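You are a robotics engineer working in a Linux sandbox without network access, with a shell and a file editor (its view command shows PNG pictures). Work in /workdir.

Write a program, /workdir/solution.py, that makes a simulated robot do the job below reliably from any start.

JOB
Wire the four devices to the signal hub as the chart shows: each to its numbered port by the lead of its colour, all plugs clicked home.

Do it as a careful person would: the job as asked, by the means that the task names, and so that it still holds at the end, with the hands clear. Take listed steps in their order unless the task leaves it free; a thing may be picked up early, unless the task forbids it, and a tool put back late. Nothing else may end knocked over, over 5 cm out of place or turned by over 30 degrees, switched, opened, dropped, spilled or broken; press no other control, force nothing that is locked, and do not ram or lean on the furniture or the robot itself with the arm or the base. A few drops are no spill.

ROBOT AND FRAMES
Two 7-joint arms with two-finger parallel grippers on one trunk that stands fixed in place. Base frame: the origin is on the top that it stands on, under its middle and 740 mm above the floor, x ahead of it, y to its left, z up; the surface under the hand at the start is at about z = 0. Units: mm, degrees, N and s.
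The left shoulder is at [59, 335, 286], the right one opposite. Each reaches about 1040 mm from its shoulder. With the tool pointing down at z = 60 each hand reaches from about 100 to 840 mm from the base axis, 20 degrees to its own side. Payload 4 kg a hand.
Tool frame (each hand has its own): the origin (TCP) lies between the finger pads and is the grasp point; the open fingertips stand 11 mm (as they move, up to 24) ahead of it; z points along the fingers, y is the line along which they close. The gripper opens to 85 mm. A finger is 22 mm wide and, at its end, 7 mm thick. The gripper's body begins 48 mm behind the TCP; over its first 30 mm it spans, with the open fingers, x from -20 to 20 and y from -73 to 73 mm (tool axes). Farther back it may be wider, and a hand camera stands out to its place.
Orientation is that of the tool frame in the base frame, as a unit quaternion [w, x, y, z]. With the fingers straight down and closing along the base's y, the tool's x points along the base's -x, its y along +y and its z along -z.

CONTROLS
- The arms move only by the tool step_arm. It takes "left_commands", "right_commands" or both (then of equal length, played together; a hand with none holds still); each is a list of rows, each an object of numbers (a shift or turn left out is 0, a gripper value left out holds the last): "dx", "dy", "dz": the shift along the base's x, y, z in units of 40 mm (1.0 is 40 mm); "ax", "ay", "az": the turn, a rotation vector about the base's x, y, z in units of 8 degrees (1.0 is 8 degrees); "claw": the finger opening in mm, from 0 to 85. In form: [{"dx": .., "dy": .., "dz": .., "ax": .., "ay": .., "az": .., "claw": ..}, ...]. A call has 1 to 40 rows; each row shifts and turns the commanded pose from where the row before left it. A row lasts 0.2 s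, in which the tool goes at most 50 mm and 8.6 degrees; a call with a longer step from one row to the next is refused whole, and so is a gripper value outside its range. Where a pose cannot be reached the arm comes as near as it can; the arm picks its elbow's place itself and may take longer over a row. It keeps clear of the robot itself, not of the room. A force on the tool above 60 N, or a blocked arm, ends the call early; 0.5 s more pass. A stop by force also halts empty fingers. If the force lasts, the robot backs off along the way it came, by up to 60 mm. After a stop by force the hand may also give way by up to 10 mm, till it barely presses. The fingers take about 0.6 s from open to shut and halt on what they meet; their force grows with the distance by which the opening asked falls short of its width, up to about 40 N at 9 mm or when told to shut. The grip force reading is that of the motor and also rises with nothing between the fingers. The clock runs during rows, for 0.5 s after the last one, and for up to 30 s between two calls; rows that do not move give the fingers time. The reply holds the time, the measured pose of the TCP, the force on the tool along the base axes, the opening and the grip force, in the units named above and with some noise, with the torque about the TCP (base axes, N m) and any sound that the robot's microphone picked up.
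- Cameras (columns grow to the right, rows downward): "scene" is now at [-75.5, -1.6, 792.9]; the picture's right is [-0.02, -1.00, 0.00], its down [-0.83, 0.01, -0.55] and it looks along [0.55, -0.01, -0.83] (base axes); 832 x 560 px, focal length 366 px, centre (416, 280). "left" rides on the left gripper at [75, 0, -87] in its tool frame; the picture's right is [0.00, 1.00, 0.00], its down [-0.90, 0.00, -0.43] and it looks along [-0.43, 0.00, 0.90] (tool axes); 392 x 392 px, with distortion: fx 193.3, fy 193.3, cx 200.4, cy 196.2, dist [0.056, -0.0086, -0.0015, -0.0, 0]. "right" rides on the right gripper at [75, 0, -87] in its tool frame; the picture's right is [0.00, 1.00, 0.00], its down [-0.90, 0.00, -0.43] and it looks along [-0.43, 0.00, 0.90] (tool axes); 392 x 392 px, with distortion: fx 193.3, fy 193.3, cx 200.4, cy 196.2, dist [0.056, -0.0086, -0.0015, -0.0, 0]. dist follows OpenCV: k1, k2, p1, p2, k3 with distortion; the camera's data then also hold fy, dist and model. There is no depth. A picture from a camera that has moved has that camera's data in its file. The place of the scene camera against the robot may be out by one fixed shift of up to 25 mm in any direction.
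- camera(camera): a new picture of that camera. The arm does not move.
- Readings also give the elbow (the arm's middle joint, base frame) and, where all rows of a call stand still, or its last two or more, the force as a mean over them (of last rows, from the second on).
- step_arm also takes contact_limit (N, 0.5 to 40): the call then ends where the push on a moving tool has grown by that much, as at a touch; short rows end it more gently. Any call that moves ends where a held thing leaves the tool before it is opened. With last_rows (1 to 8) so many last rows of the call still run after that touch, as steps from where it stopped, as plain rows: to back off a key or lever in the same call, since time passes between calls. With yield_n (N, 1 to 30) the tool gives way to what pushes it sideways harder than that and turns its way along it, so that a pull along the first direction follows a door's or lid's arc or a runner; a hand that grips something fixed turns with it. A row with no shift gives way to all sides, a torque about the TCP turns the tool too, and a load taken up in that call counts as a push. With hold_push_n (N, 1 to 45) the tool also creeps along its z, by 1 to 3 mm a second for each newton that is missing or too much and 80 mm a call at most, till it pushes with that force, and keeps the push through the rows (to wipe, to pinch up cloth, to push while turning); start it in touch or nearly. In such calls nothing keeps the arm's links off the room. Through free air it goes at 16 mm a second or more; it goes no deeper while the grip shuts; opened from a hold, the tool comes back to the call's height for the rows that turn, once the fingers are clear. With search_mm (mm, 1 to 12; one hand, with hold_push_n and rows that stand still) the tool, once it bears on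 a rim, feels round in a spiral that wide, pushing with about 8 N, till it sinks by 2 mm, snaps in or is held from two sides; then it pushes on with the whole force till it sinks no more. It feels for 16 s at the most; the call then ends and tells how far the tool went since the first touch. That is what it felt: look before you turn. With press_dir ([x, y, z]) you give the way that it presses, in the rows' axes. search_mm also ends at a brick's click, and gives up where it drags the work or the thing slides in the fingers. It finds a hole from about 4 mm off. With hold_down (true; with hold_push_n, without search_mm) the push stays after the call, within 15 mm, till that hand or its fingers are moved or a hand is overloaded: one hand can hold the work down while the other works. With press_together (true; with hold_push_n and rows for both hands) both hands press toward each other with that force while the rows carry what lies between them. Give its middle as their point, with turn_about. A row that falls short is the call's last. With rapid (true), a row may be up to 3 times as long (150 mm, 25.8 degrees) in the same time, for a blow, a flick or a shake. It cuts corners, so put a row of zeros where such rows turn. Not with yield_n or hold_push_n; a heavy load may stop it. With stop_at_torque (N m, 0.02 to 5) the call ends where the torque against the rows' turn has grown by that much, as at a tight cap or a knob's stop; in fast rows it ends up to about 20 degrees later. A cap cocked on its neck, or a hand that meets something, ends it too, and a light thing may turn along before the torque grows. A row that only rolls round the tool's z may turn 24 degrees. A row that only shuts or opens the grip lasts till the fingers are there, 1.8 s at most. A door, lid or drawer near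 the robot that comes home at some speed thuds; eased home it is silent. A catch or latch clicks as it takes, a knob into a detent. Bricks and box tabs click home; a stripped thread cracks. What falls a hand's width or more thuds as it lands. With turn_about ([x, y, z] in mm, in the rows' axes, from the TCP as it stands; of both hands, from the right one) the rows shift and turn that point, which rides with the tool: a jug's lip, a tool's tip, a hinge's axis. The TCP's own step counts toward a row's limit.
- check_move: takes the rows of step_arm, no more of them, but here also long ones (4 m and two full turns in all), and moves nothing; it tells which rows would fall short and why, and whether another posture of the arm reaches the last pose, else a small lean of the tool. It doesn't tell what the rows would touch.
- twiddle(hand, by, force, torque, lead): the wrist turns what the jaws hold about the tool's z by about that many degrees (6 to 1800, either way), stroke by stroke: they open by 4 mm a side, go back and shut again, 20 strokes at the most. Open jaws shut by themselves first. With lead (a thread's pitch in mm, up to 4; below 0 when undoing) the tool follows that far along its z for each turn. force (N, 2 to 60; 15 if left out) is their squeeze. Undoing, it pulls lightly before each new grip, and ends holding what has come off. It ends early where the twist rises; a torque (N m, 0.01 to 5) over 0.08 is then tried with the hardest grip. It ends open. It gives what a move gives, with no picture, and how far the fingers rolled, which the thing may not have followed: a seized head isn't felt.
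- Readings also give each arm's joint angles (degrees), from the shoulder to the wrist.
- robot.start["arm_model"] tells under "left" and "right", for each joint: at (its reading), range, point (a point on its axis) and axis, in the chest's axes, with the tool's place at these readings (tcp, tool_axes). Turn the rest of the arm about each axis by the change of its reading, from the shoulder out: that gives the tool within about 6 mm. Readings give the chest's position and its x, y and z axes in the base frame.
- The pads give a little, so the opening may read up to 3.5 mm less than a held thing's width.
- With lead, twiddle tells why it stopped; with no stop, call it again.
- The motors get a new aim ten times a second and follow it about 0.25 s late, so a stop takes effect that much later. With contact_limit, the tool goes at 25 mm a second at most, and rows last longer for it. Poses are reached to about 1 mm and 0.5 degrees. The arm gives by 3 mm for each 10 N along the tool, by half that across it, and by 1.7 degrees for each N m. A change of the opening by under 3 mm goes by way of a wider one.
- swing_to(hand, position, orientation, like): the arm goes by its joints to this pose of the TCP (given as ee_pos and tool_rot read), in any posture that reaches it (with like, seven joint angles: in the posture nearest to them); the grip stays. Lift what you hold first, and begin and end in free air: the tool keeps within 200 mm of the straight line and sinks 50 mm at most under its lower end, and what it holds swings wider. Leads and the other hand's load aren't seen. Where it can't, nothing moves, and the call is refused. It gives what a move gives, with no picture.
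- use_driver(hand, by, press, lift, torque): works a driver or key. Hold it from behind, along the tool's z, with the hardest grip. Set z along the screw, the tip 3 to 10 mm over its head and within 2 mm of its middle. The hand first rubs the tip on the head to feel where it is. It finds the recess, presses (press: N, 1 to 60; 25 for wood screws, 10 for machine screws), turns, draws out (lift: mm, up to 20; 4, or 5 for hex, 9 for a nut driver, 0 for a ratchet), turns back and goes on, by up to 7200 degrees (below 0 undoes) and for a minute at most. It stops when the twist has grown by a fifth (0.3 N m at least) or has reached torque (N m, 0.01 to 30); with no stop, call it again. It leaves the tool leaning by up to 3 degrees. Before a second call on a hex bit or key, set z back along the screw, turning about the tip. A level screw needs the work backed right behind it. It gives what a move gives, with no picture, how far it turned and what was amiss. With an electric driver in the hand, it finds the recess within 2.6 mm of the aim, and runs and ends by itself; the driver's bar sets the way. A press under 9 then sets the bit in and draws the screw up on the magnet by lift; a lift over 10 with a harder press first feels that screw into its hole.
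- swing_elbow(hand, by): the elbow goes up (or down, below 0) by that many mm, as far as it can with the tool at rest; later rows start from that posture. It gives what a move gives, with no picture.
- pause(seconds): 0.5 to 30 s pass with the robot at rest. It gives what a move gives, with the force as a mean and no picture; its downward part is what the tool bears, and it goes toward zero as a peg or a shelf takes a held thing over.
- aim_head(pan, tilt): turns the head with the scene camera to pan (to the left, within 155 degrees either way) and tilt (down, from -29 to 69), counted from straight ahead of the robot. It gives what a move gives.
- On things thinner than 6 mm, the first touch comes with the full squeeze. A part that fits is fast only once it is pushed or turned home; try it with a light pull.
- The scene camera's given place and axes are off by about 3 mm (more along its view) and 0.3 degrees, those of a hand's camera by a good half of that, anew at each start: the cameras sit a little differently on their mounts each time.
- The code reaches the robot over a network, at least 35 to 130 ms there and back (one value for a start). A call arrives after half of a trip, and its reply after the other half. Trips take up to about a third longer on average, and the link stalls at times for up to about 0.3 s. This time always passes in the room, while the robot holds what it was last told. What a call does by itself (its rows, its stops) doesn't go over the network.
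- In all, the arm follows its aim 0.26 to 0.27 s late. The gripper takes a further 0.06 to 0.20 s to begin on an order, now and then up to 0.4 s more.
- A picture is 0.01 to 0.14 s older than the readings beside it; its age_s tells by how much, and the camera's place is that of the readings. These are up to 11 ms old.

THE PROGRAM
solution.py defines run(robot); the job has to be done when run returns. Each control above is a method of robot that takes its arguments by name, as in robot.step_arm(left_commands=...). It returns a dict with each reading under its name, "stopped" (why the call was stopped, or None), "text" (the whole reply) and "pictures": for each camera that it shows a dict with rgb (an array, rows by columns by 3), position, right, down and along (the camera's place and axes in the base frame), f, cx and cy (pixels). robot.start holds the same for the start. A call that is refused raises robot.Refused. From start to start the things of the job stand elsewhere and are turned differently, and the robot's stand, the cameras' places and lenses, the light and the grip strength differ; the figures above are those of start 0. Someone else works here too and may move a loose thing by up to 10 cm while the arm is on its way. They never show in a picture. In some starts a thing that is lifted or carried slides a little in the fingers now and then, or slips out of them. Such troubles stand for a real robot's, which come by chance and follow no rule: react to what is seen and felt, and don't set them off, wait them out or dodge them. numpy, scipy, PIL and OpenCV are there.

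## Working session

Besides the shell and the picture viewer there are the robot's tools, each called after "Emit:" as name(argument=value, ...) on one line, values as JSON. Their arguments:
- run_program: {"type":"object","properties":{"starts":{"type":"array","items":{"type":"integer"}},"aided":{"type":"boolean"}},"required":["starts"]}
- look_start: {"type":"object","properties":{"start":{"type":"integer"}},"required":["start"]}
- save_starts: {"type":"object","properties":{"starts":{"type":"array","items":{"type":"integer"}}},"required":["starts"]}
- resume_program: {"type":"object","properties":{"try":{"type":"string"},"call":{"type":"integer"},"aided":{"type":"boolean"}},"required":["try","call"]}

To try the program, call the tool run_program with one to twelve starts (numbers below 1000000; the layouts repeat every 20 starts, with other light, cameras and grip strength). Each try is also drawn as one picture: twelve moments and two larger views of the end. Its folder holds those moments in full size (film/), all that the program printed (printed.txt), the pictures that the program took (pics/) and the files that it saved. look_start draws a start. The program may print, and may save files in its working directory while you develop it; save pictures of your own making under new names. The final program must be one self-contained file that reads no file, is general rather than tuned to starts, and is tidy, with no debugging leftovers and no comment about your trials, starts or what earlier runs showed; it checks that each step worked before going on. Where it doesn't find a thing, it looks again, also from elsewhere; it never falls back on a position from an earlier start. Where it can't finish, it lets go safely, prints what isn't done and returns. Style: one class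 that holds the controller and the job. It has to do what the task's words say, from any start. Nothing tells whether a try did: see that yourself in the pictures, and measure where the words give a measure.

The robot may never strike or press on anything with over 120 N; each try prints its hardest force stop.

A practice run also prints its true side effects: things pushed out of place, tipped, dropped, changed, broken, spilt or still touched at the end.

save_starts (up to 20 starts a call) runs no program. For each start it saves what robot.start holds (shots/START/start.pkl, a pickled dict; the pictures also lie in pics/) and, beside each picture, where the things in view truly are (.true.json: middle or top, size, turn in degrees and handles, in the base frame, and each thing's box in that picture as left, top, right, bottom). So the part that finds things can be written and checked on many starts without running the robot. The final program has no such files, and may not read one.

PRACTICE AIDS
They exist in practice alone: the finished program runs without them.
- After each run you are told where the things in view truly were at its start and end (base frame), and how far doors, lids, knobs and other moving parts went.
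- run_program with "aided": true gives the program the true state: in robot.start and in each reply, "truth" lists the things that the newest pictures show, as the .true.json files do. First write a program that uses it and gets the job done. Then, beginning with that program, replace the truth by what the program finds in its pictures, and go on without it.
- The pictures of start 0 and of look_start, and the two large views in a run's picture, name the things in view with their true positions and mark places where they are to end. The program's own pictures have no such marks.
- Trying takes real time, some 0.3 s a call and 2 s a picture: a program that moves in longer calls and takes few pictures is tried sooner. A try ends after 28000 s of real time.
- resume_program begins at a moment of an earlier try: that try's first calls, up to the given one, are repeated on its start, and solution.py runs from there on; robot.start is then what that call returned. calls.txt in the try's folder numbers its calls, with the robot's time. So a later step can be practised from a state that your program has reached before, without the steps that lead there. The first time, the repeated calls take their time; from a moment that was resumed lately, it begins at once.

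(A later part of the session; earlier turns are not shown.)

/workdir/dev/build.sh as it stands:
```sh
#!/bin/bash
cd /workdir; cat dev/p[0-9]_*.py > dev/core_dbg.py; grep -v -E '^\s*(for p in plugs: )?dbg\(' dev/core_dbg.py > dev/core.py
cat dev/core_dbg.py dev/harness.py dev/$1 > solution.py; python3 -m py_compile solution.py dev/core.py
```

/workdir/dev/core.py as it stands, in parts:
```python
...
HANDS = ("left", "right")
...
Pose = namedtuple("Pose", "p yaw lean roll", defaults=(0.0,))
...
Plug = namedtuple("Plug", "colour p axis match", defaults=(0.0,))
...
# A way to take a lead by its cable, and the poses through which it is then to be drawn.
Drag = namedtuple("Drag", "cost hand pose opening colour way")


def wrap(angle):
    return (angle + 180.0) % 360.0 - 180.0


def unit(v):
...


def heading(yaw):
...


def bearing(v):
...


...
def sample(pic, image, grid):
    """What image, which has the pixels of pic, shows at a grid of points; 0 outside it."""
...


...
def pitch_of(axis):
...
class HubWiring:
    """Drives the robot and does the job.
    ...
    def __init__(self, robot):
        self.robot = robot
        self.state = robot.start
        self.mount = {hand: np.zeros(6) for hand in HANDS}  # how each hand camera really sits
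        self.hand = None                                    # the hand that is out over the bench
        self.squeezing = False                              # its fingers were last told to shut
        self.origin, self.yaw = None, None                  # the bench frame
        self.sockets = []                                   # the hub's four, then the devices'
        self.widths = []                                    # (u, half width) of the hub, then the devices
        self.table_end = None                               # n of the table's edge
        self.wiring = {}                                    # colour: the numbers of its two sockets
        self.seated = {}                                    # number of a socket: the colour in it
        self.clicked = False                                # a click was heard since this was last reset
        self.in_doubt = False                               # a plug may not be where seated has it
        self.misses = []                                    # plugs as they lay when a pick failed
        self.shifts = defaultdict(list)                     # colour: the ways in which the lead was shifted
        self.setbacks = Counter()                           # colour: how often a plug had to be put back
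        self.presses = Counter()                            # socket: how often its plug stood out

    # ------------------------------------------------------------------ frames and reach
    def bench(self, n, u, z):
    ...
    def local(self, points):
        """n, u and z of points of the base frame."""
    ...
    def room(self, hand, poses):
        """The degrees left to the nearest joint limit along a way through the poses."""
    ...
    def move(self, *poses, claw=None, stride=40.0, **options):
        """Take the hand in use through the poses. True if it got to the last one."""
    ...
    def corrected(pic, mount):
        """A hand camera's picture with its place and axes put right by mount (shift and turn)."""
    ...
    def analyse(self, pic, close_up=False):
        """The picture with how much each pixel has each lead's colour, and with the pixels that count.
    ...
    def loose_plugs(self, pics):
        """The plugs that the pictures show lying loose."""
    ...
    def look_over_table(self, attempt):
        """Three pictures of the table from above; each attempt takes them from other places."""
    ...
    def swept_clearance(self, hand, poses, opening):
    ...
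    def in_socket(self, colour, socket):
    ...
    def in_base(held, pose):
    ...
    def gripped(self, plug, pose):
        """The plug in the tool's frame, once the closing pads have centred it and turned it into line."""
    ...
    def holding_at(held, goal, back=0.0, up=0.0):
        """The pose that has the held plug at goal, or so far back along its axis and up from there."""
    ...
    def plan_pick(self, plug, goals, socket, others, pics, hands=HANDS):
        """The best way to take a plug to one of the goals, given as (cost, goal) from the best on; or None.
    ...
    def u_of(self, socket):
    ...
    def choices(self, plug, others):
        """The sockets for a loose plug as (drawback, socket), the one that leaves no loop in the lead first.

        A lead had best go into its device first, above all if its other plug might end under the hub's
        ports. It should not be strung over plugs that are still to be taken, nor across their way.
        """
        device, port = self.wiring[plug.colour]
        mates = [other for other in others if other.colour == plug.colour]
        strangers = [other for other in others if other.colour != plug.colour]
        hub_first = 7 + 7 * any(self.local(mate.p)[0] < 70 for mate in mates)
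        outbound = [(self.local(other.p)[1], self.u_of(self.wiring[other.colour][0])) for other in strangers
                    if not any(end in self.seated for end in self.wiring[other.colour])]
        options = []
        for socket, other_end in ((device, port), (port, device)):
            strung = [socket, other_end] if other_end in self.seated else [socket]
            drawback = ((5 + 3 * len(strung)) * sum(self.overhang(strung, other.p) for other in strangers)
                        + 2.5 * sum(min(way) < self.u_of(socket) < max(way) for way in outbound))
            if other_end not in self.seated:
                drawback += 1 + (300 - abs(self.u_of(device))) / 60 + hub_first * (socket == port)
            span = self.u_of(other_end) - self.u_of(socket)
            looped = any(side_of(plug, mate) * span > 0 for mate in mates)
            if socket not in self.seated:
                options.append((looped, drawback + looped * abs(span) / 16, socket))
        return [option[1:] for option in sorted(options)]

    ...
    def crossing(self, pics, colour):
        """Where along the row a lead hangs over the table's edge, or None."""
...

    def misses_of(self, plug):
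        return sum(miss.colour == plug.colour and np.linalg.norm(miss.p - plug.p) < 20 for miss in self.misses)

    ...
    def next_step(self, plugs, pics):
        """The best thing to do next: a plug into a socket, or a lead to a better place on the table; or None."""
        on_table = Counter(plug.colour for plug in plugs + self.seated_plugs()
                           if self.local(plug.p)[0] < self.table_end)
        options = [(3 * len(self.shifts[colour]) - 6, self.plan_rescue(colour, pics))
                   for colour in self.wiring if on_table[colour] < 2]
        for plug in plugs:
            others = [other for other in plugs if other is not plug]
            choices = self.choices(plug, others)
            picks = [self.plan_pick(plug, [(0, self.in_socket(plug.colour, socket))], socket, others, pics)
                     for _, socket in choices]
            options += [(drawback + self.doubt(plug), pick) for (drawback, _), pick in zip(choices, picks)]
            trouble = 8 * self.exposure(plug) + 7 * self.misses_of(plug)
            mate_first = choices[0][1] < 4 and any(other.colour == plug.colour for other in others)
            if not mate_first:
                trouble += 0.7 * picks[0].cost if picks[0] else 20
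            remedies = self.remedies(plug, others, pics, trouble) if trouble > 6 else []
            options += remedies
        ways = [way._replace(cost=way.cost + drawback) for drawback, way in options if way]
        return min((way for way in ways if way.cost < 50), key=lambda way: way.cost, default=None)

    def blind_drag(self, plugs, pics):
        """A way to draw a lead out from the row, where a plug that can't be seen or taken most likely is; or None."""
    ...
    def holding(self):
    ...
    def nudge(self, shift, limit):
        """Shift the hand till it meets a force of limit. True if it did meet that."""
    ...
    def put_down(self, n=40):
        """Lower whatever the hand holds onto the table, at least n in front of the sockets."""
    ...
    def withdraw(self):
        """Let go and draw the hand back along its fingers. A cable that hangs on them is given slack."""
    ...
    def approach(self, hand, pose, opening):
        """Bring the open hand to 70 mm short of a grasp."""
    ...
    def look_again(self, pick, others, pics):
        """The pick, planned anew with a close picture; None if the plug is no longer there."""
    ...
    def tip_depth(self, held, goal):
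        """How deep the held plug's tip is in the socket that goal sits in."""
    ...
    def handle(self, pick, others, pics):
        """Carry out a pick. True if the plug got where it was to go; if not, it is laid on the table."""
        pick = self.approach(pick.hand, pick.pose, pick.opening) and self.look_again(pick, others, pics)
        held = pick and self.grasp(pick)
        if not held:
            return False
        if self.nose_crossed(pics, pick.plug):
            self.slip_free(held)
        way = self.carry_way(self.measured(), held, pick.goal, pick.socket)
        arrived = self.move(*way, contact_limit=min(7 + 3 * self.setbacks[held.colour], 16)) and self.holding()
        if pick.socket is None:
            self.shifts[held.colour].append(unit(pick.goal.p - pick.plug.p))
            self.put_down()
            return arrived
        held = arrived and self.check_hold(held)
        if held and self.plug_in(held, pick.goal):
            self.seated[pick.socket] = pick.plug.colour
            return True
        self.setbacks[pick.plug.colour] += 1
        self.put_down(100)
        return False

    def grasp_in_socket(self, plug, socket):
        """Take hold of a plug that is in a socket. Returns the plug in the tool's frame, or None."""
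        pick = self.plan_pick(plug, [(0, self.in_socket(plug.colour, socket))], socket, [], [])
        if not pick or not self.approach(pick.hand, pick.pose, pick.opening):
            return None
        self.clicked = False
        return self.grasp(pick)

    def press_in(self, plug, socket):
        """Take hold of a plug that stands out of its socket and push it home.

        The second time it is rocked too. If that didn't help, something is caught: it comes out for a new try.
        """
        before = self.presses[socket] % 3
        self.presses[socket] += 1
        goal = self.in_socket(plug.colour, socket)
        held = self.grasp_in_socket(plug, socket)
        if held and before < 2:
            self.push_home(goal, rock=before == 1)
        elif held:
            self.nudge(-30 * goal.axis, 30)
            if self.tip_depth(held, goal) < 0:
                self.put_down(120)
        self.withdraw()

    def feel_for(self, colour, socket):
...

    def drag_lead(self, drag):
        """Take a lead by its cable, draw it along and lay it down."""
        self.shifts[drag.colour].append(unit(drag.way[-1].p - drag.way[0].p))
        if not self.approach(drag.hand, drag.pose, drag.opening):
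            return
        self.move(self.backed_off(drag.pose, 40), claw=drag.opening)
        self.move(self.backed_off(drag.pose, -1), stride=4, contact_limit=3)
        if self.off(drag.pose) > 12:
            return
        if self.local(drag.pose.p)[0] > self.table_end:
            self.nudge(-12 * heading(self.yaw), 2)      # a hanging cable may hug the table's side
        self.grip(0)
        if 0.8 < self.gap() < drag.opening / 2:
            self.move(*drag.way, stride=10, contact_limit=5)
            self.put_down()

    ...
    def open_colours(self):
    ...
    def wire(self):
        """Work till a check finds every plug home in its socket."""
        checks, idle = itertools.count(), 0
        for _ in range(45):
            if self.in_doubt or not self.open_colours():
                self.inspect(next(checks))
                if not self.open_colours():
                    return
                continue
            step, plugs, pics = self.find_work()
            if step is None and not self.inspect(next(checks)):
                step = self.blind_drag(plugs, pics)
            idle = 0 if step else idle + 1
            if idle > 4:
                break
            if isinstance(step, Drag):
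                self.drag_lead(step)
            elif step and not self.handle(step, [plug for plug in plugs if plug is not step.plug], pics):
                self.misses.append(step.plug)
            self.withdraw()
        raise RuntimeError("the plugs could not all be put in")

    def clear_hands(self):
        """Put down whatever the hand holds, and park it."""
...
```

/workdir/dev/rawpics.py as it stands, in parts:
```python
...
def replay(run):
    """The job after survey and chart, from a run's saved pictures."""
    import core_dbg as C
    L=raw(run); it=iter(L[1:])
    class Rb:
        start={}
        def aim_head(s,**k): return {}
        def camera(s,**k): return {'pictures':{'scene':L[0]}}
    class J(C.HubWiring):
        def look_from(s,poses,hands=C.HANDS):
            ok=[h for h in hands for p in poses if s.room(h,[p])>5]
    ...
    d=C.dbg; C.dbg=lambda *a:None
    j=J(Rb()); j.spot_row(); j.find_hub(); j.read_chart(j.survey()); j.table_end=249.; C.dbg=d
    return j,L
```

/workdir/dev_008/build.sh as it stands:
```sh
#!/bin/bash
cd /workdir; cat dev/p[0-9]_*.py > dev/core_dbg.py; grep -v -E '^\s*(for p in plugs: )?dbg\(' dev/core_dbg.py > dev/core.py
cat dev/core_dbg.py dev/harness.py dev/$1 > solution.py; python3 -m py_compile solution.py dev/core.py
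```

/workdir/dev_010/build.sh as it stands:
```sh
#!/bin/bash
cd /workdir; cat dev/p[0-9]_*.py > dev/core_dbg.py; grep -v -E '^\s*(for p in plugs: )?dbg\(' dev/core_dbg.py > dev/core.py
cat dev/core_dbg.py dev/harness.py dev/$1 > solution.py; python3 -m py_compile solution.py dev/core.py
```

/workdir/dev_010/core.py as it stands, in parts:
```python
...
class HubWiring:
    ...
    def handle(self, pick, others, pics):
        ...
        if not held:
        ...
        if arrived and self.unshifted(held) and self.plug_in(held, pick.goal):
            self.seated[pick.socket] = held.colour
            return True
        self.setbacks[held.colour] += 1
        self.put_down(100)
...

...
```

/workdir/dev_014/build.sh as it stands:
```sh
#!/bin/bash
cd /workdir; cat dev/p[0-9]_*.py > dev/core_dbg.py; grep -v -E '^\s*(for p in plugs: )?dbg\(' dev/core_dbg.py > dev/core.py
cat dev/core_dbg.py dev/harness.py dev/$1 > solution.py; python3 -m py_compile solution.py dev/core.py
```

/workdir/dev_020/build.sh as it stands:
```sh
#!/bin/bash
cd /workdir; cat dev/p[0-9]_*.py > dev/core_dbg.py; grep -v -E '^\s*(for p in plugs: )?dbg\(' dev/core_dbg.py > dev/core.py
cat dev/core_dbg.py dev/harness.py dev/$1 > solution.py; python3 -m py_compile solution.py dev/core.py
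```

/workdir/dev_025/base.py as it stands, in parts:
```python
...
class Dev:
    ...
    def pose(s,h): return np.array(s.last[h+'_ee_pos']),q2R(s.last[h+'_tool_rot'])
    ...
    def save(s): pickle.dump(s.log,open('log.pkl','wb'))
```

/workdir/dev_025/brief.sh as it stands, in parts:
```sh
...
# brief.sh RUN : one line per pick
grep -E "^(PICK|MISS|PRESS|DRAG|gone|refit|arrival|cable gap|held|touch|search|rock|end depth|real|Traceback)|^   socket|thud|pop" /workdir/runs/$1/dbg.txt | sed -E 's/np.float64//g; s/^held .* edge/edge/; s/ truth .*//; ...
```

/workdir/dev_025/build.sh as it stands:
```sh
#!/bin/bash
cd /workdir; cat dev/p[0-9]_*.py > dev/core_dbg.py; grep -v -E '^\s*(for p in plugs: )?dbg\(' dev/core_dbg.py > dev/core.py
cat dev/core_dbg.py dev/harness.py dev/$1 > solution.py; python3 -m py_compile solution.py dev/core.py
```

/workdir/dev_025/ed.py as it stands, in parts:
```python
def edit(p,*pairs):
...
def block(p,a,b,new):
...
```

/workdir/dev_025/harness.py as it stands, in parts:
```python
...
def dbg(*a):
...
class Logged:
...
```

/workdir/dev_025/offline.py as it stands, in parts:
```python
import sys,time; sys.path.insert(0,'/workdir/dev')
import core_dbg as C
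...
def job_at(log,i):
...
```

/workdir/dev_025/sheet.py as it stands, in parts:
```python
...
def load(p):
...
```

View /workdir/v/s.png

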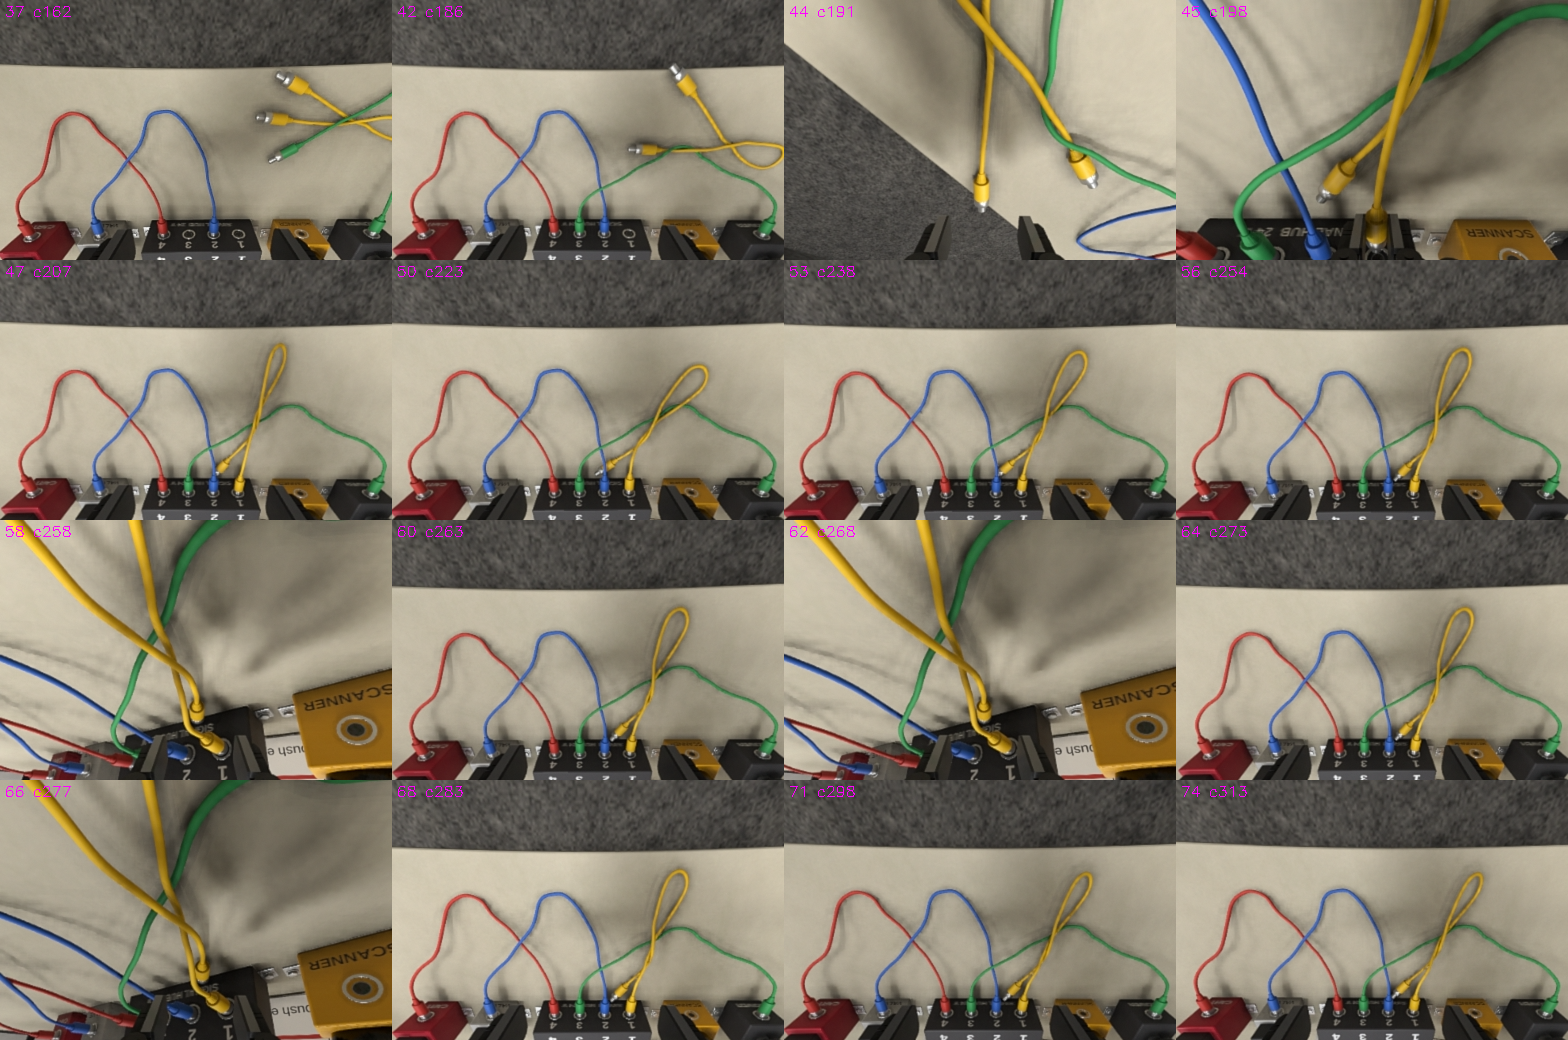

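```bash
cd /workdir; cat dev/t4.py; grep -h -B1 " pop" runs/0[12]*/dbg.txt | cut -c1-220 | head -12; cat > /tmp/e24.py <<'EOF'
import sys,pickle; sys.path.insert(0,'/workdir/dev')
from offline import *
from rawpics import replay
j,L=replay('029_start80617'); W=j.wiring
pickle.dump({k:v for k,v in j.__dict__.items() if k in('origin','yaw','mount','sockets','wiring','widths','table_end')},open('/tmp/state80617.pkl','wb'))
def at(i,seated):
    j.seated={k:c for c,ks in seated.items() for k in ks}; j.hand=L[i]['hand']
    pics=[j.analyse(j.corrected(q,j.mount[q['hand']])) for q in L[i:i+3]]
    plugs=j.loose_plugs(pics); print('== pic',i,L[i]['call'])
    for p in plugs: print('  plug', p.colour, np.round(j.local(p.p)), round(wrap(bearing(p.axis) - j.yaw)), round(pitch_of(p.axis)), round(p.match, 2))
    s=j.next_step(plugs,pics); print(s and (type(s).__name__,round(s.cost,1),s.hand,np.round(j.local(s.pose.p)),getattr(s,'socket',None)))
base={'red':W['red'],'blue':W['blue']}
at(36,dict(base,green=W['green'][:1]))
at(41,dict(base,green=W['green']))
at(46,dict(base,green=W['green'],yellow=[0]))
at(49,dict(base,green=W['green'],yellow=[0]))
EOF
python3 /tmp/e24.py | sed 's/np.float64//g'
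```

```text
def run(robot):
    r=Logged(robot); j=HubWiring(r); r.job=j
    log=pickle.load(open('/workdir/runs/022_start41509/log.pkl','rb'))
    late=robot.start['time']>200
    j.__dict__.update(log[24 if late else 18]['job']); j.squeezing=False
    if late: j.presses[4]=2; j.in_doubt=True
    try:
        j.wire(); j.clear_hands(); print(len(j.seated),'seated',len(j.misses),'misses',{k:len(v) for k,v in j.shifts.items() if v},dict(j.setbacks),dict(j.presses))
    except Exception: dbg(traceback.format_exc()); print(traceback.format_exc()[-400:])
    finally: r.save()
  #246 t553 step_ r withdraw p[51, 11, 156] q[13, 56, -51, 66, 26, 85, -58] F[3.1, -14.9, -22.0] g24.9  
  #247 t555 step_ r go/look_over_table p[130, 158, 209] q[40, 67, -41, 16, 35, 103, -51] F[-0.2, -0.5, 1.4] g85.2 pop 
--
cable gap 2.9
  #345 t767 step_ l drag_lead p[155, 192, 48] q[23, 49, -5, 83, 4, 49, -41] F[0.4, 0.3, -0.5] g2.9 pop 
== pic 36 160
  plug yellow [ 188. -112.    8.] 83 0 0.88
  plug yellow [ 229. -127.    8.] 67 0 0.88
  plug green [ 141. -138.    8.] 123 0 0.9
   option yellow [ 188. -112.    8.] [(6, 5.3, 0.7), (0, 17.3, 0.7)] trouble 1.7 []
   option yellow [ 229. -127.    8.] [(0, 10.3, 0.7), (6, 12.3, 0.7)] trouble 0.0 []
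   option green [ 141. -138.    8.] [(2, 1.8, 0.7)] trouble 0.5 []
('Pick', (2.5), 'right', array([ 145., -144.,   27.]), 2)
== pic 41 184
  plug yellow [ 231. -125.    8.] 49 0 0.89
  plug yellow [145. -90.   8.] 90 0 0.84
   option yellow [ 231. -125.    8.] [(0, 10.0, 0.0), (6, 10.0, 0.0)] trouble 0 []
   option yellow [145. -90.   8.] [(6, 3.0, 7.1), (0, 17.0, 7.1)] trouble 5.0 []
('Pick', (10.0), 'right', array([ 226., -131.,   27.]), 0)
== pic 46 205
  plug yellow [ 35. -42.   8.] 146 0 0.75
   option yellow [ 35. -42.   8.] [(6, 0.0, None)] trouble 20 [(3.5, None), (8.0, ('Drag', 2.1))]
('Drag', (10.1), 'right', array([ 76., -79.,  24.]), None)
== pic 49 221
  plug yellow [ 36. -33.   8.] 131 0 0.76
   option yellow [ 36. -33.   8.] [(6, 0.0, None)] trouble 20 [(3.4, None), (8.0, ('Drag', 3.2))]
('Drag', (11.2), 'right', array([ 93., -88.,  24.]), None)
```

```bash
cd /workdir/dev; mkdir -p ../dev_029; cp p*.py ../dev_029/; sed -n '200,208p;308,316p' ../runs/029_start80617/calls.txt; cat > t7.py <<'EOF'
def run(robot):
    r=Logged(robot); j=HubWiring(r); r.job=j
    j.__dict__.update(pickle.load(open('/tmp/state80617.pkl','rb'))); j.hand='right'
    W=j.wiring; j.seated={k:c for c in ('red','blue','green') for k in W[c]}
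    def show(tag):
        t=r.camera(camera='scene').get('truth') or []
        t+=r.camera(camera='left').get('truth') or []
        t+=r.camera(camera=j.hand).get('truth') or []
        print(tag,sorted({(x['name'][7:],)+tuple(np.round(j.local(np.array(x['centre']))).astype(int).tolist()) for x in t if x['name'].startswith('yellow')}))
    try:
        home=j.in_socket('yellow',0)
        held=j.grasp_in_socket(home,0); print(held)
        print('stopped',j.nudge(-30*home.axis,35),j.tip_depth(held,home),j.state['heard'] if 'heard' in j.state else None)
        for n,u,z,turn in ((130,-70,110,0),(200,-110,200,30),(220,-170,280,60),(200,-230,340,90),(180,-200,150,90),(170,-150,25,90)):
            g=Plug('yellow',j.bench(n,u,z),heading(j.yaw+180-turn))
            pose=j.holding_at(held,g)
            ok=j.move(pose,contact_limit=7); show((n,u,z,ok,round(j.room(j.hand,[pose]))))
        j.put_down(); j.withdraw(); j.look_over_table(0); show('end')
    except Exception: dbg(traceback.format_exc()); print(traceback.format_exc()[-400:])
    finally: r.save()
EOF
./build.sh t7.py
```

```text
200 442.7 s step_arm
201 447.8 s step_arm
202 447.8 s camera
203 449.5 s step_arm
204 449.6 s camera
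205 451.5 s step_arm
206 451.6 s camera
207 464.1 s step_arm
208 465.1 s step_arm
308 713.5 s step_arm
309 720.0 s step_arm
310 724.9 s step_arm
311 724.9 s camera
312 726.6 s step_arm
313 726.7 s camera
314 728.5 s step_arm
315 728.6 s camera
316 735.9 s step_arm
```

Emit:
resume_program(try="029_start80617", call=205, aided=true)

```text
start 80617: the program ran to its end; ended at 516 s after 43 calls; force stops 0; side effects: none; picture: runs/030_start80617/film.png
truly, at the start (base frame, mm): yellow lead middle [552.0, -178.0, 4.0]; yellow plug middle [572.0, -51.0, 8.0], turned -15.0 degrees; yellow plug middle [613.0, -64.0, 8.0], turned -16.0 degrees; green lead middle [529.0, -192.0, 6.0]; green plug middle [471.0, -65.0, 8.0], turned 18.0 degrees; green plug middle [522.0, -73.0, 8.0], turned 43.0 degrees; blue lead middle [523.0, 145.0, 3.0]; blue plug middle [514.0, 15.0, 8.0], turned 29.0 degrees; blue plug middle [551.0, 36.0, 8.0], turned 29.0 degrees; red lead middle [490.0, 333.0, 3.0]; red plug middle [464.0, 206.0, 8.0], turned 178.0 degrees; red plug middle [506.0, 205.0, 8.0], turned -2.0 degrees; wiring chart middle [193.0, -14.0, 133.0], turned 81.0 degrees
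truly, at the end (base frame, mm): yellow lead middle [590.0, -228.0, 6.0]; yellow plug middle [549.0, -109.0, 11.0], turned 148.0 degrees; yellow plug middle [577.0, -105.0, 8.0], turned -152.0 degrees; green lead middle [503.0, -90.0, 25.0]; green plug middle [415.0, -250.0, 45.0], turned 87.0 degrees; green plug middle [415.0, 72.0, 46.0], turned 95.0 degrees; blue lead middle [527.0, 115.0, 23.0]; blue plug middle [415.0, 230.0, 45.0], turned -103.0 degrees; blue plug middle [415.0, 28.0, 45.0], turned -84.0 degrees; red lead middle [524.0, 229.0, 24.0]; red plug middle [415.0, 345.0, 45.0], turned -84.0 degrees; red plug middle [415.0, 118.0, 45.0], turned 81.0 degrees; wiring chart middle [193.0, -14.0, 133.0], turned 81.0 degrees
Plug(colour='yellow', p=array([ 0.4, -0. , 14.3]), axis=array([-0.9, -0. ,  0.3]), match=0.0)
stopped False -17.567589540766512 pop
(130, -70, 110, np.True_, 18) [('lead', 210, -104, 37), ('plug', 84, -78, 9), ('plug', 123, -72, 110), ('plug', 123, -72, 111)]
(200, -110, 200, np.True_, 13) [('lead', 232, -143, 86), ('plug', 104, -99, 11), ('plug', 194, -104, 200)]
(220, -170, 280, np.True_, 16) [('lead', 231, -199, 142), ('plug', 139, -127, 12), ('plug', 217, -164, 278), ('plug', 217, -164, 279)]
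(200, -230, 340, np.True_, 26) [('lead', 184, -255, 190), ('plug', 144, -170, 23), ('plug', 201, -222, 340)]
(180, -200, 150, np.True_, 38) [('lead', 178, -284, 65), ('plug', 144, -170, 23), ('plug', 178, -192, 148)]
(170, -150, 25, np.True_, 27) [('lead', 179, -273, 28), ('plug', 144, -170, 23), ('plug', 170, -142, 25)]
end [('lead', 189, -278, 6), ('plug', 148, -159, 11), ('plug', 176, -155, 8)]
```

```bash
cd /workdir/dev; cat > /tmp/ed2.py <<'EOF'
import sys; sys.path.insert(0,'/workdir/dev')
from ed import *
edit('p0_head.py',
('''Drag = namedtuple("Drag", "cost hand pose opening colour way")
''','''Drag = namedtuple("Drag", "cost hand pose opening colour way")
# The socket out of which a lead is to come again, because its other plug can't be got at.
Unplug = namedtuple("Unplug", "cost socket")
'''),
('''        self.presses = Counter()                            # socket: how often its plug stood out
''','''        self.tries = Counter()                              # colour: steps since one of its plugs went in
        self.restarts = Counter()                           # colour: how often the lead was unplugged
        self.presses = Counter()                            # socket: how often its plug stood out
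'''))
edit('p5_plan.py',
('''        hub_first = 7 + 7 * any(self.local(mate.p)[0] < 70 for mate in mates)
''','''        hub_first = (7 + 7 * any(self.local(mate.p)[0] < 70 for mate in mates)
                     + sum(socket < 4 for socket in self.seated) + 5 * self.restarts[plug.colour])
'''),
('''    def misses_of(self, plug):
''','''    def plan_unplug(self, pics, least_tries):
        """The half wired lead, if any, that has most earned a fresh start. One that hangs off the table stays in."""
        options = [Unplug(34 - 5 * self.tries[colour], socket) for socket, colour in self.seated.items()
                   if colour in self.open_colours() and self.tries[colour] >= least_tries
                   and self.restarts[colour] < 3 and self.crossing(pics, colour) is None]
        return min(options, default=None)

    def lay_out_way(self, held, socket):
        """The poses that lift an unplugged end till its whole lead trails into the open, then lay it along the row."""
        u = self.u_of(socket)
        roomy = np.sign(280 * np.sign(self.u_of(self.wiring[held.colour][0])) - u)
        places = np.array([(130, 0, 110, 0), (200, 40, 200, 30), (210, 100, 280, 60), (200, 160, 330, 90),
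                           (185, 90, 150, 90), (180, 30, 25, 90)])
        ways = [[self.holding_at(held, Plug(held.colour, self.bench(n, u + side * aside, z),
                                            heading(self.yaw + 180 + side * turn)))
                 for n, aside, z, turn in places * scale]
                for scale in ((1, 1, 1, 1), (0.85, 0.7, 0.85, 0.8)) for side in (roomy, -roomy)]
        return max(ways, key=lambda way: min(self.room(self.hand, way), 3))

    def misses_of(self, plug):
'''),
('''                   for colour in self.wiring if on_table[colour] < 2]
''','''                   for colour in self.wiring if on_table[colour] < 2]
        options.append((0, self.plan_unplug(pics, 3)))
'''))
edit('p6_job.py',
('''        pick = self.approach(pick.hand, pick.pose, pick.opening) and self.look_again(pick, others, pics)
''','''        self.tries[pick.plug.colour] += 1
        pick = self.approach(pick.hand, pick.pose, pick.opening) and self.look_again(pick, others, pics)
'''),
('''            self.seated[pick.socket] = pick.plug.colour
''','''            self.seated[pick.socket] = held.colour
            self.tries[held.colour] = 0
'''),
('''        self.shifts[drag.colour].append(unit(drag.way[-1].p - drag.way[0].p))
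''','''        self.tries[drag.colour] += 1
        self.shifts[drag.colour].append(unit(drag.way[-1].p - drag.way[0].p))
'''),
('''    def press_in(self, plug, socket):
''','''    def pull_out(self, held, goal):
        """Draw the held plug straight out of the socket that goal sits in. True if it came out."""
        self.nudge(-30 * goal.axis, 35)
        return self.holding() and self.tip_depth(held, goal) < 0

    def press_in(self, plug, socket):
'''),
('''        elif held:
            self.nudge(-30 * goal.axis, 30)
            if self.tip_depth(held, goal) < 0:
                self.put_down(120)
        self.withdraw()
''','''        elif held and self.pull_out(held, goal):
            self.put_down(120)
        self.withdraw()
'''),
('''    def drag_lead(self, drag):
''','''    def start_over(self, socket):
        """Unplug a lead and lay it out anew, clear of the row."""
        colour = self.seated.pop(socket)
        dbg('START OVER', colour, socket)
        self.restarts[colour] += 1
        home = self.in_socket(colour, socket)
        held = self.grasp_in_socket(home, socket)
        if held and self.pull_out(held, home):
            self.move(*self.lay_out_way(held, socket), contact_limit=7)
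            self.put_down(120)
            self.shifts[colour].clear()
            self.misses = [miss for miss in self.misses if miss.colour != colour]
        self.tries[colour] = 0
        self.in_doubt = True

    def drag_lead(self, drag):
'''),
('''                step = self.blind_drag(plugs, pics)
''','''                step = self.blind_drag(plugs, pics) or self.plan_unplug(pics, 0)
'''),
('''            if isinstance(step, Drag):
                self.drag_lead(step)
''','''            if isinstance(step, Unplug):
                self.start_over(step.socket)
            elif isinstance(step, Drag):
                self.drag_lead(step)
'''),
('for _ in range(45):','for _ in range(55):'))
EOF
python3 /tmp/ed2.py && ./build.sh t2.py; awk 'length>120' core.py; cat > /tmp/e25.py <<'EOF'
import sys,os; sys.path.insert(0,'/workdir/dev')
from offline import *
C.dbg=lambda *a:None
seen=set()
for d in sorted(glob.glob('/workdir/runs/02[0-6]_*')):
    log=pickle.load(open(d+'/log.pkl','rb')); j=job_at(log,len(log)-1)
    key=(round(j.yaw/10),round(j.origin[0]/30),round(j.origin[1]/30))
    if key in seen or not j.wiring: continue
    seen.add(key); out=[]
    for colour,ends in j.wiring.items():
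        for k in ends:
            j.seated={}; rooms=[]
            for h in HANDS:
                j.hand=h; home=j.in_socket(colour,k); p=j.plan_pick(home,[(0,home)],k,[],[]); j.hand=p.hand
                held=j.gripped(home,p.pose); way=j.lay_out_way(held,k)
                rooms.append(f"{p.hand[0]}{j.room(j.hand,[p.pose]+way):.0f}/{j.swept_clearance(j.hand,way,16):.0f}@{j.local(j.in_base(held,way[3]).p)[1]:.0f}")
            out.append(f"{j.u_of(k):.0f}:"+','.join(sorted(set(rooms))))
    print(round(j.yaw),np.round(j.origin[:2]),' '.join(out))
EOF
python3 /tmp/e25.py
```

```text
45 [354.   1.] 295:r-23/91@183 68:l4/94@-44,r-21/94@-44 -180:l10/113@-20,r-21/94@-68 -68:l9/94@44,r-21/94@44 -300:r-21/91@-188 23:l7/94@135,r-21/94@-89 180:r-22/95@68 -23:l7/94@89,r-22/94@-135
0 [401.   1.] 295:l8/114@455 68:l15/113@228,r11/94@-44 -180:r14/113@-340 -68:l11/94@44,r15/113@-228 -300:r7/113@-460 23:l13/113@183,r8/113@-137 180:l14/113@340 -23:l9/113@137,r13/113@-183
0 [ 401. -100.] 295:l14/114@455 67:l6/113@227,r13/113@-93 -180:r9/113@-340 -67:r15/113@-227 -300:r10/113@-140 22:l8/94@134,r15/113@-138 180:l15/113@340,r6/95@68 -22:l0/91@90,r16/113@-182
-45 [425.  70.] 295:l-25/91@183 68:l-21/94@-44,r10/113@-92 -180:l-21/94@-68,r6/94@-68 -68:l-22/95@-180,r8/95@-180 -300:l-22/95@-188 23:l-21/94@-89,r7/113@-137 180:l-23/95@68 -23:l-21/94@-135,r10/94@-135
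0 [401.  50.] 295:l6/113@135 68:l16/113@228,r3/91@-44 -180:r16/113@-340 -68:l9/113@92,r12/113@-228 -300:r11/113@-460 23:l15/113@183,r10/94@-89 180:l12/113@340 -23:l13/113@137,r8/113@-183
45 [425. -71.] 295:r-22/95@183 67:l8/95@179,r-22/95@179 -180:r-23/94@-68 -67:l10/113@93,r-21/94@45 -300:r-25/91@-188 22:l10/94@134,r-21/94@134 180:l6/95@68,r-21/95@68 -23:l7/113@137,r-21/94@89
45 [425. -71.] 295:r-22/95@183 67:l8/95@179,r-22/95@179 -180:r-23/94@-68 -67:l10/113@93,r-21/94@45 -300:r-25/91@-188 22:l10/94@134,r-21/94@134 180:l6/95@68,r-21/95@68 -23:l7/113@137,r-21/94@89
-45 [425.  71.] 295:l-25/91@183 68:l-21/94@-44,r10/113@-92 -180:l-21/94@-68,r6/94@-68 -67:l-22/95@-179,r8/95@-179 -300:l-22/95@-188 22:l-21/94@-90,r7/113@-138 180:l-23/95@68 -23:l-21/94@-135,r10/94@-135
0 [401. 100.] 295:l10/113@135 67:l15/113@227 -180:l6/94@-68,r15/113@-340 -67:l13/113@93,r6/113@-227 -300:r14/113@-460 22:l16/113@182,r0/91@-90 180:l9/113@340 -22:l15/113@138,r8/94@-134
45 [354.   1.] 295:r-23/91@183 67:l4/94@-45,r-21/94@-45 -180:l10/113@-20,r-21/94@-68 -68:l9/94@44,r-21/94@44 -301:r-21/91@-189 22:l7/94@134,r-21/94@-90 180:r-22/95@68 -22:l7/94@90,r-22/94@-134
```

```bash
cd /workdir/dev; cat > /tmp/ed3.py <<'EOF'
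import sys; sys.path.insert(0,'/workdir/dev')
from ed import *
block('p5_plan.py','    def lay_out_way(self, held, socket):','    def misses_of(',
'''    def plan_lay_out(self, colour, socket):
        """A hand and its poses that lift an unplugged end till its lead trails clear, then lay it along the row."""
        u = self.u_of(socket)
        roomy = np.sign(280 * np.sign(self.u_of(self.wiring[colour][0])) - u)
        options = []
        for far, share, side, hand in itertools.product((200, 175, 150), (1.0, 0.7, 0.4), (1, -1), HANDS):
            places = ((30, 0, 60, 0, 20), (130, 0, 125, 0, 12), (far, 50, 220, 30, 0), (far, 160, 330, 90, -10),
                      (far - 15, 90, 160, 90, 5), (far - 20, 30, 50, 90, 15))
            way = [Pose(self.bench(n, u + side * share * aside, z), self.yaw + side * share * turn, lean)
                   for n, aside, z, turn, lean in places]
            cost = (200 - far) / 25 + 5 * (1 - share) + 2 * (side != roomy) + max(6 - self.room(hand, way), 0)
            options.append((cost, hand, way[1:]))
        return min(options, key=lambda option: option[0])[1:]

''')
edit('p6_job.py',
('''    def grasp_in_socket(self, plug, socket):''','''    def grasp_in_socket(self, plug, socket, hands=HANDS):'''),
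('''socket))], socket, [], [])''','''socket))], socket, [], [], hands)'''),
('''        held = self.grasp_in_socket(home, socket)
        if held and self.pull_out(held, home):
            self.move(*self.lay_out_way(held, socket), contact_limit=7)
''','''        hand, way = self.plan_lay_out(colour, socket)
        held = self.grasp_in_socket(home, socket, [hand])
        if held and self.pull_out(held, home):
            self.move(*way, contact_limit=7)
'''))
EOF
python3 /tmp/ed3.py && ./build.sh t2.py; awk 'length>120' core.py; cat > /tmp/e25.py <<'EOF'
import sys,os; sys.path.insert(0,'/workdir/dev')
from offline import *
C.dbg=lambda *a:None
seen=set()
for d in sorted(glob.glob('/workdir/runs/02[0-6]_*')):
    log=pickle.load(open(d+'/log.pkl','rb')); j=job_at(log,len(log)-1)
    key=(round(j.yaw/10),round(j.origin[0]/30),round(j.origin[1]/30))
    if key in seen or not j.wiring: continue
    seen.add(key); out=[]
    for colour,ends in j.wiring.items():
        for k in ends:
            j.seated={s:c for c,e in j.wiring.items() for s in e if c!=colour}; h,way=j.plan_lay_out(colour,k)
            home=j.in_socket(colour,k); p=j.plan_pick(home,[(0,home)],k,[],[],[h])
            out.append(f"{j.u_of(k):.0f}:"+(f"{h[0]}{j.room(h,[p.pose]+way):.0f}@{j.local(way[2].p)[0]:.0f},{j.local(way[2].p)[1]:.0f}" if p else 'NONE'))
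    print(round(j.yaw),np.round(j.origin[:2]),' '.join(out))
    # the table's extent, from the head's picture
    pic=log[0]; us=np.arange(-900,900,5.); pts=np.array([[j.bench(150,u,0) for u in us]]); v=sample(pic,cv2.imdecode(pic['rgb'],1).astype(np.float32),pts)[0].mean(1)
    on=us[v>0.75*np.median(v[abs(us)<400])]; print('     table',on.min(),on.max())
EOF
python3 /tmp/e25.py
```

```text
45 [354.   1.] 295:r4@150,135 68:l11@200,180 -180:r9@175,-292 -68:l8@175,-228 -300:r11@150,-140 23:l27@200,-137 180:l6@200,20 -23:l6@200,137
     table -900.0 660.0
0 [401.   1.] 295:l26@200,135 68:l21@200,228 -180:r25@200,-340 -68:r20@200,-228 -300:r26@200,-140 23:r14@200,-137 180:l25@200,340 -23:l14@200,137
     table -900.0 655.0
0 [ 401. -100.] 295:l23@200,135 67:l13@200,227 -180:r27@200,-340 -67:r25@200,-227 -300:r27@200,-140 22:r21@200,-138 180:l21@200,340 -22:r13@200,138
     table -865.0 655.0
-45 [425.  70.] 295:l-22@175,135 68:l11@175,180 -180:r11@200,-292 -68:r7@200,-228 -300:l8@175,-140 23:r5@200,-137 180:l6@175,20 -23:l11@200,89
     table -590.0 665.0
0 [401.  50.] 295:l27@200,135 68:l23@200,228 -180:r23@200,-340 -68:r17@200,-228 -300:r25@200,-140 23:r9@200,-137 180:l26@200,340 -23:l18@200,137
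     table -900.0 650.0
45 [425. -71.] 295:r9@175,135 67:l7@200,227 -180:r6@175,-20 -67:r11@175,-179 -300:r-23@175,-140 22:l16@200,-90 180:l11@200,292 -23:r14@175,137
     table -900.0 705.0
45 [425. -71.] 295:r9@175,135 67:l7@200,227 -180:r6@175,-20 -67:r11@175,-179 -300:r-23@175,-140 22:l16@200,-90 180:l11@200,292 -23:l5@200,137
     table -900.0 720.0
-45 [425.  71.] 295:l-22@175,135 68:l11@175,180 -180:r11@200,-292 -67:r7@200,-227 -300:l9@175,-140 22:r5@200,-138 180:l6@175,20 -23:l11@200,89
     table -660.0 655.0
0 [401. 100.] 295:l27@200,135 67:l25@200,227 -180:r21@200,-340 -67:r13@200,-227 -300:r23@200,-140 22:l12@200,-138 180:l27@200,340 -22:l21@200,138
     table -900.0 655.0
45 [354.   1.] 295:r4@150,135 67:l11@200,179 -180:r9@175,-292 -68:l8@175,-228 -301:r11@150,-141 22:l27@200,-138 180:l6@200,20 -22:l6@200,138
     table -900.0 640.0
```

```bash
cd /workdir/dev; cat > /tmp/ed4.py <<'EOF'
import sys; sys.path.insert(0,'/workdir/dev')
from ed import *
block('p5_plan.py','        for far, share, side, hand in itertools.product((200, 175','        return min(options, key=lambda option: option[0])[1:]',
'''        for far, off, side, hand in itertools.product((200, 175, 150), (0, 60, 120), (1, -1), HANDS):
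            places = ((30, 0, 60, 0, 20), (far - 70, off / 2, 125, 0, 12), (far, off + 50, 220, 30, 0),
                      (far, off + 160, 330, 90, -10), (far - 15, off + 90, 160, 90, 5), (far - 20, off + 30, 50, 90, 15))
            way = [Pose(self.bench(n, u + side * aside, z), self.yaw + side * turn, lean)
                   for n, aside, z, turn, lean in places]
            cost = (200 - far) / 25 + off / 40 + 2 * (side != roomy) + max(6 - self.room(hand, way), 0)
            options.append((cost, hand, way[1:]))
''')
EOF
python3 /tmp/ed4.py && ./build.sh t2.py; awk 'length>120' core.py; python3 /tmp/e25.py | grep -v table
```

```text
                      (far, off + 160, 330, 90, -10), (far - 15, off + 90, 160, 90, 5), (far - 20, off + 30, 50, 90, 15))
45 [354.   1.] 295:r7@150,135 68:l26@200,-92 -180:r12@175,-20 -68:l8@175,-228 -300:r11@150,-140 23:l27@200,-137 180:l6@200,20 -23:l6@200,137
0 [401.   1.] 295:l26@200,135 68:l21@200,228 -180:r25@200,-340 -68:r20@200,-228 -300:r26@200,-140 23:r14@200,-137 180:l25@200,340 -23:l14@200,137
0 [ 401. -100.] 295:l23@200,135 67:l13@200,227 -180:r27@200,-340 -67:r25@200,-227 -300:r27@200,-140 22:r21@200,-138 180:l21@200,340 -22:r13@200,138
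-45 [425.  70.] 295:l8@150,75 68:l13@175,-92 -180:r24@200,-20 -68:r7@200,-228 -300:l8@175,-140 23:r5@200,-137 180:l6@175,20 -23:r6@200,-183
0 [401.  50.] 295:l27@200,135 68:l23@200,228 -180:r23@200,-340 -68:r17@200,-228 -300:r25@200,-140 23:r9@200,-137 180:l26@200,340 -23:l18@200,137
45 [425. -71.] 295:r9@175,135 67:l7@200,227 -180:r6@175,-20 -67:r13@175,93 -300:r7@150,-80 22:r17@150,-138 180:l24@200,20 -23:r14@175,137
45 [425. -71.] 295:r9@175,135 67:l7@200,227 -180:r6@175,-20 -67:r13@175,93 -300:r7@150,-80 22:l6@200,182 180:l24@200,20 -23:l5@200,137
-45 [425.  71.] 295:l8@150,75 68:l13@175,-92 -180:r24@200,-20 -67:r7@200,-227 -300:l9@175,-140 22:r5@200,-138 180:l6@175,20 -23:l17@150,137
0 [401. 100.] 295:l27@200,135 67:l25@200,227 -180:r21@200,-340 -67:r13@200,-227 -300:r23@200,-140 22:l12@200,-138 180:l27@200,340 -22:l21@200,138
45 [354.   1.] 295:r7@150,135 67:l26@200,-93 -180:r12@175,-20 -68:l8@175,-228 -301:r11@150,-141 22:l27@200,-138 180:l6@200,20 -22:l6@200,138
```

```bash
cd /workdir/dev; python3 - <<'EOF'
import sys; sys.path.insert(0,'/workdir/dev')
from ed import *
edit('p5_plan.py',('''                      (far, off + 160, 330, 90, -10), (far - 15, off + 90, 160, 90, 5), (far - 20, off + 30, 50, 90, 15))
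''','''                      (far, off + 160, 330, 90, -10), (far - 15, off + 90, 160, 90, 5),
                      (far - 20, off + 30, 50, 90, 15))
'''))
EOF
cat > t7.py <<'EOF'
def run(robot):
    r=Logged(robot); j=HubWiring(r); r.job=j
    j.__dict__.update(pickle.load(open('/tmp/state80617.pkl','rb'))); j.hand='right'
    W=j.wiring; j.seated={k:c for c in ('red','blue','green') for k in W[c]}; j.seated[0]='yellow'
    try:
        j.wire(); j.clear_hands(); print(len(j.seated),'seated',len(j.misses),'misses',{k:len(v) for k,v in j.shifts.items() if v},dict(j.setbacks),dict(j.presses),dict(j.restarts))
    except Exception: dbg(traceback.format_exc()); print(traceback.format_exc()[-400:])
    finally: r.save()
EOF
./build.sh t7.py; awk 'length>120' core.py
```

```text
(no output)
```

Emit:
resume_program(try="029_start80617", call=205)

```text
start 80617: the program ran to its end; ended at 762 s after 129 calls; force stops 0; side effects: none; picture: runs/031_start80617/film.png
truly, at the start (base frame, mm): yellow lead middle [552.0, -178.0, 4.0]; yellow plug middle [572.0, -51.0, 8.0], turned -15.0 degrees; yellow plug middle [613.0, -64.0, 8.0], turned -16.0 degrees; green lead middle [529.0, -192.0, 6.0]; green plug middle [471.0, -65.0, 8.0], turned 18.0 degrees; green plug middle [522.0, -73.0, 8.0], turned 43.0 degrees; blue lead middle [523.0, 145.0, 3.0]; blue plug middle [514.0, 15.0, 8.0], turned 29.0 degrees; blue plug middle [551.0, 36.0, 8.0], turned 29.0 degrees; red lead middle [490.0, 333.0, 3.0]; red plug middle [464.0, 206.0, 8.0], turned 178.0 degrees; red plug middle [506.0, 205.0, 8.0], turned -2.0 degrees; wiring chart middle [193.0, -14.0, 133.0], turned 81.0 degrees
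truly, at the end (base frame, mm): yellow lead middle [538.0, -68.0, 27.0]; yellow plug middle [415.0, -130.0, 46.0], turned 94.0 degrees; yellow plug middle [415.0, -17.0, 45.0], turned 92.0 degrees; green lead middle [504.0, -90.0, 25.0]; green plug middle [415.0, -250.0, 45.0], turned 87.0 degrees; green plug middle [415.0, 72.0, 45.0], turned 93.0 degrees; blue lead middle [527.0, 115.0, 23.0]; blue plug middle [415.0, 230.0, 45.0], turned -103.0 degrees; blue plug middle [415.0, 28.0, 45.0], turned -84.0 degrees; red lead middle [524.0, 229.0, 24.0]; red plug middle [415.0, 345.0, 45.0], turned -84.0 degrees; red plug middle [415.0, 118.0, 45.0], turned 81.0 degrees
8 seated 0 misses {} {} {} {'yellow': 1}
```

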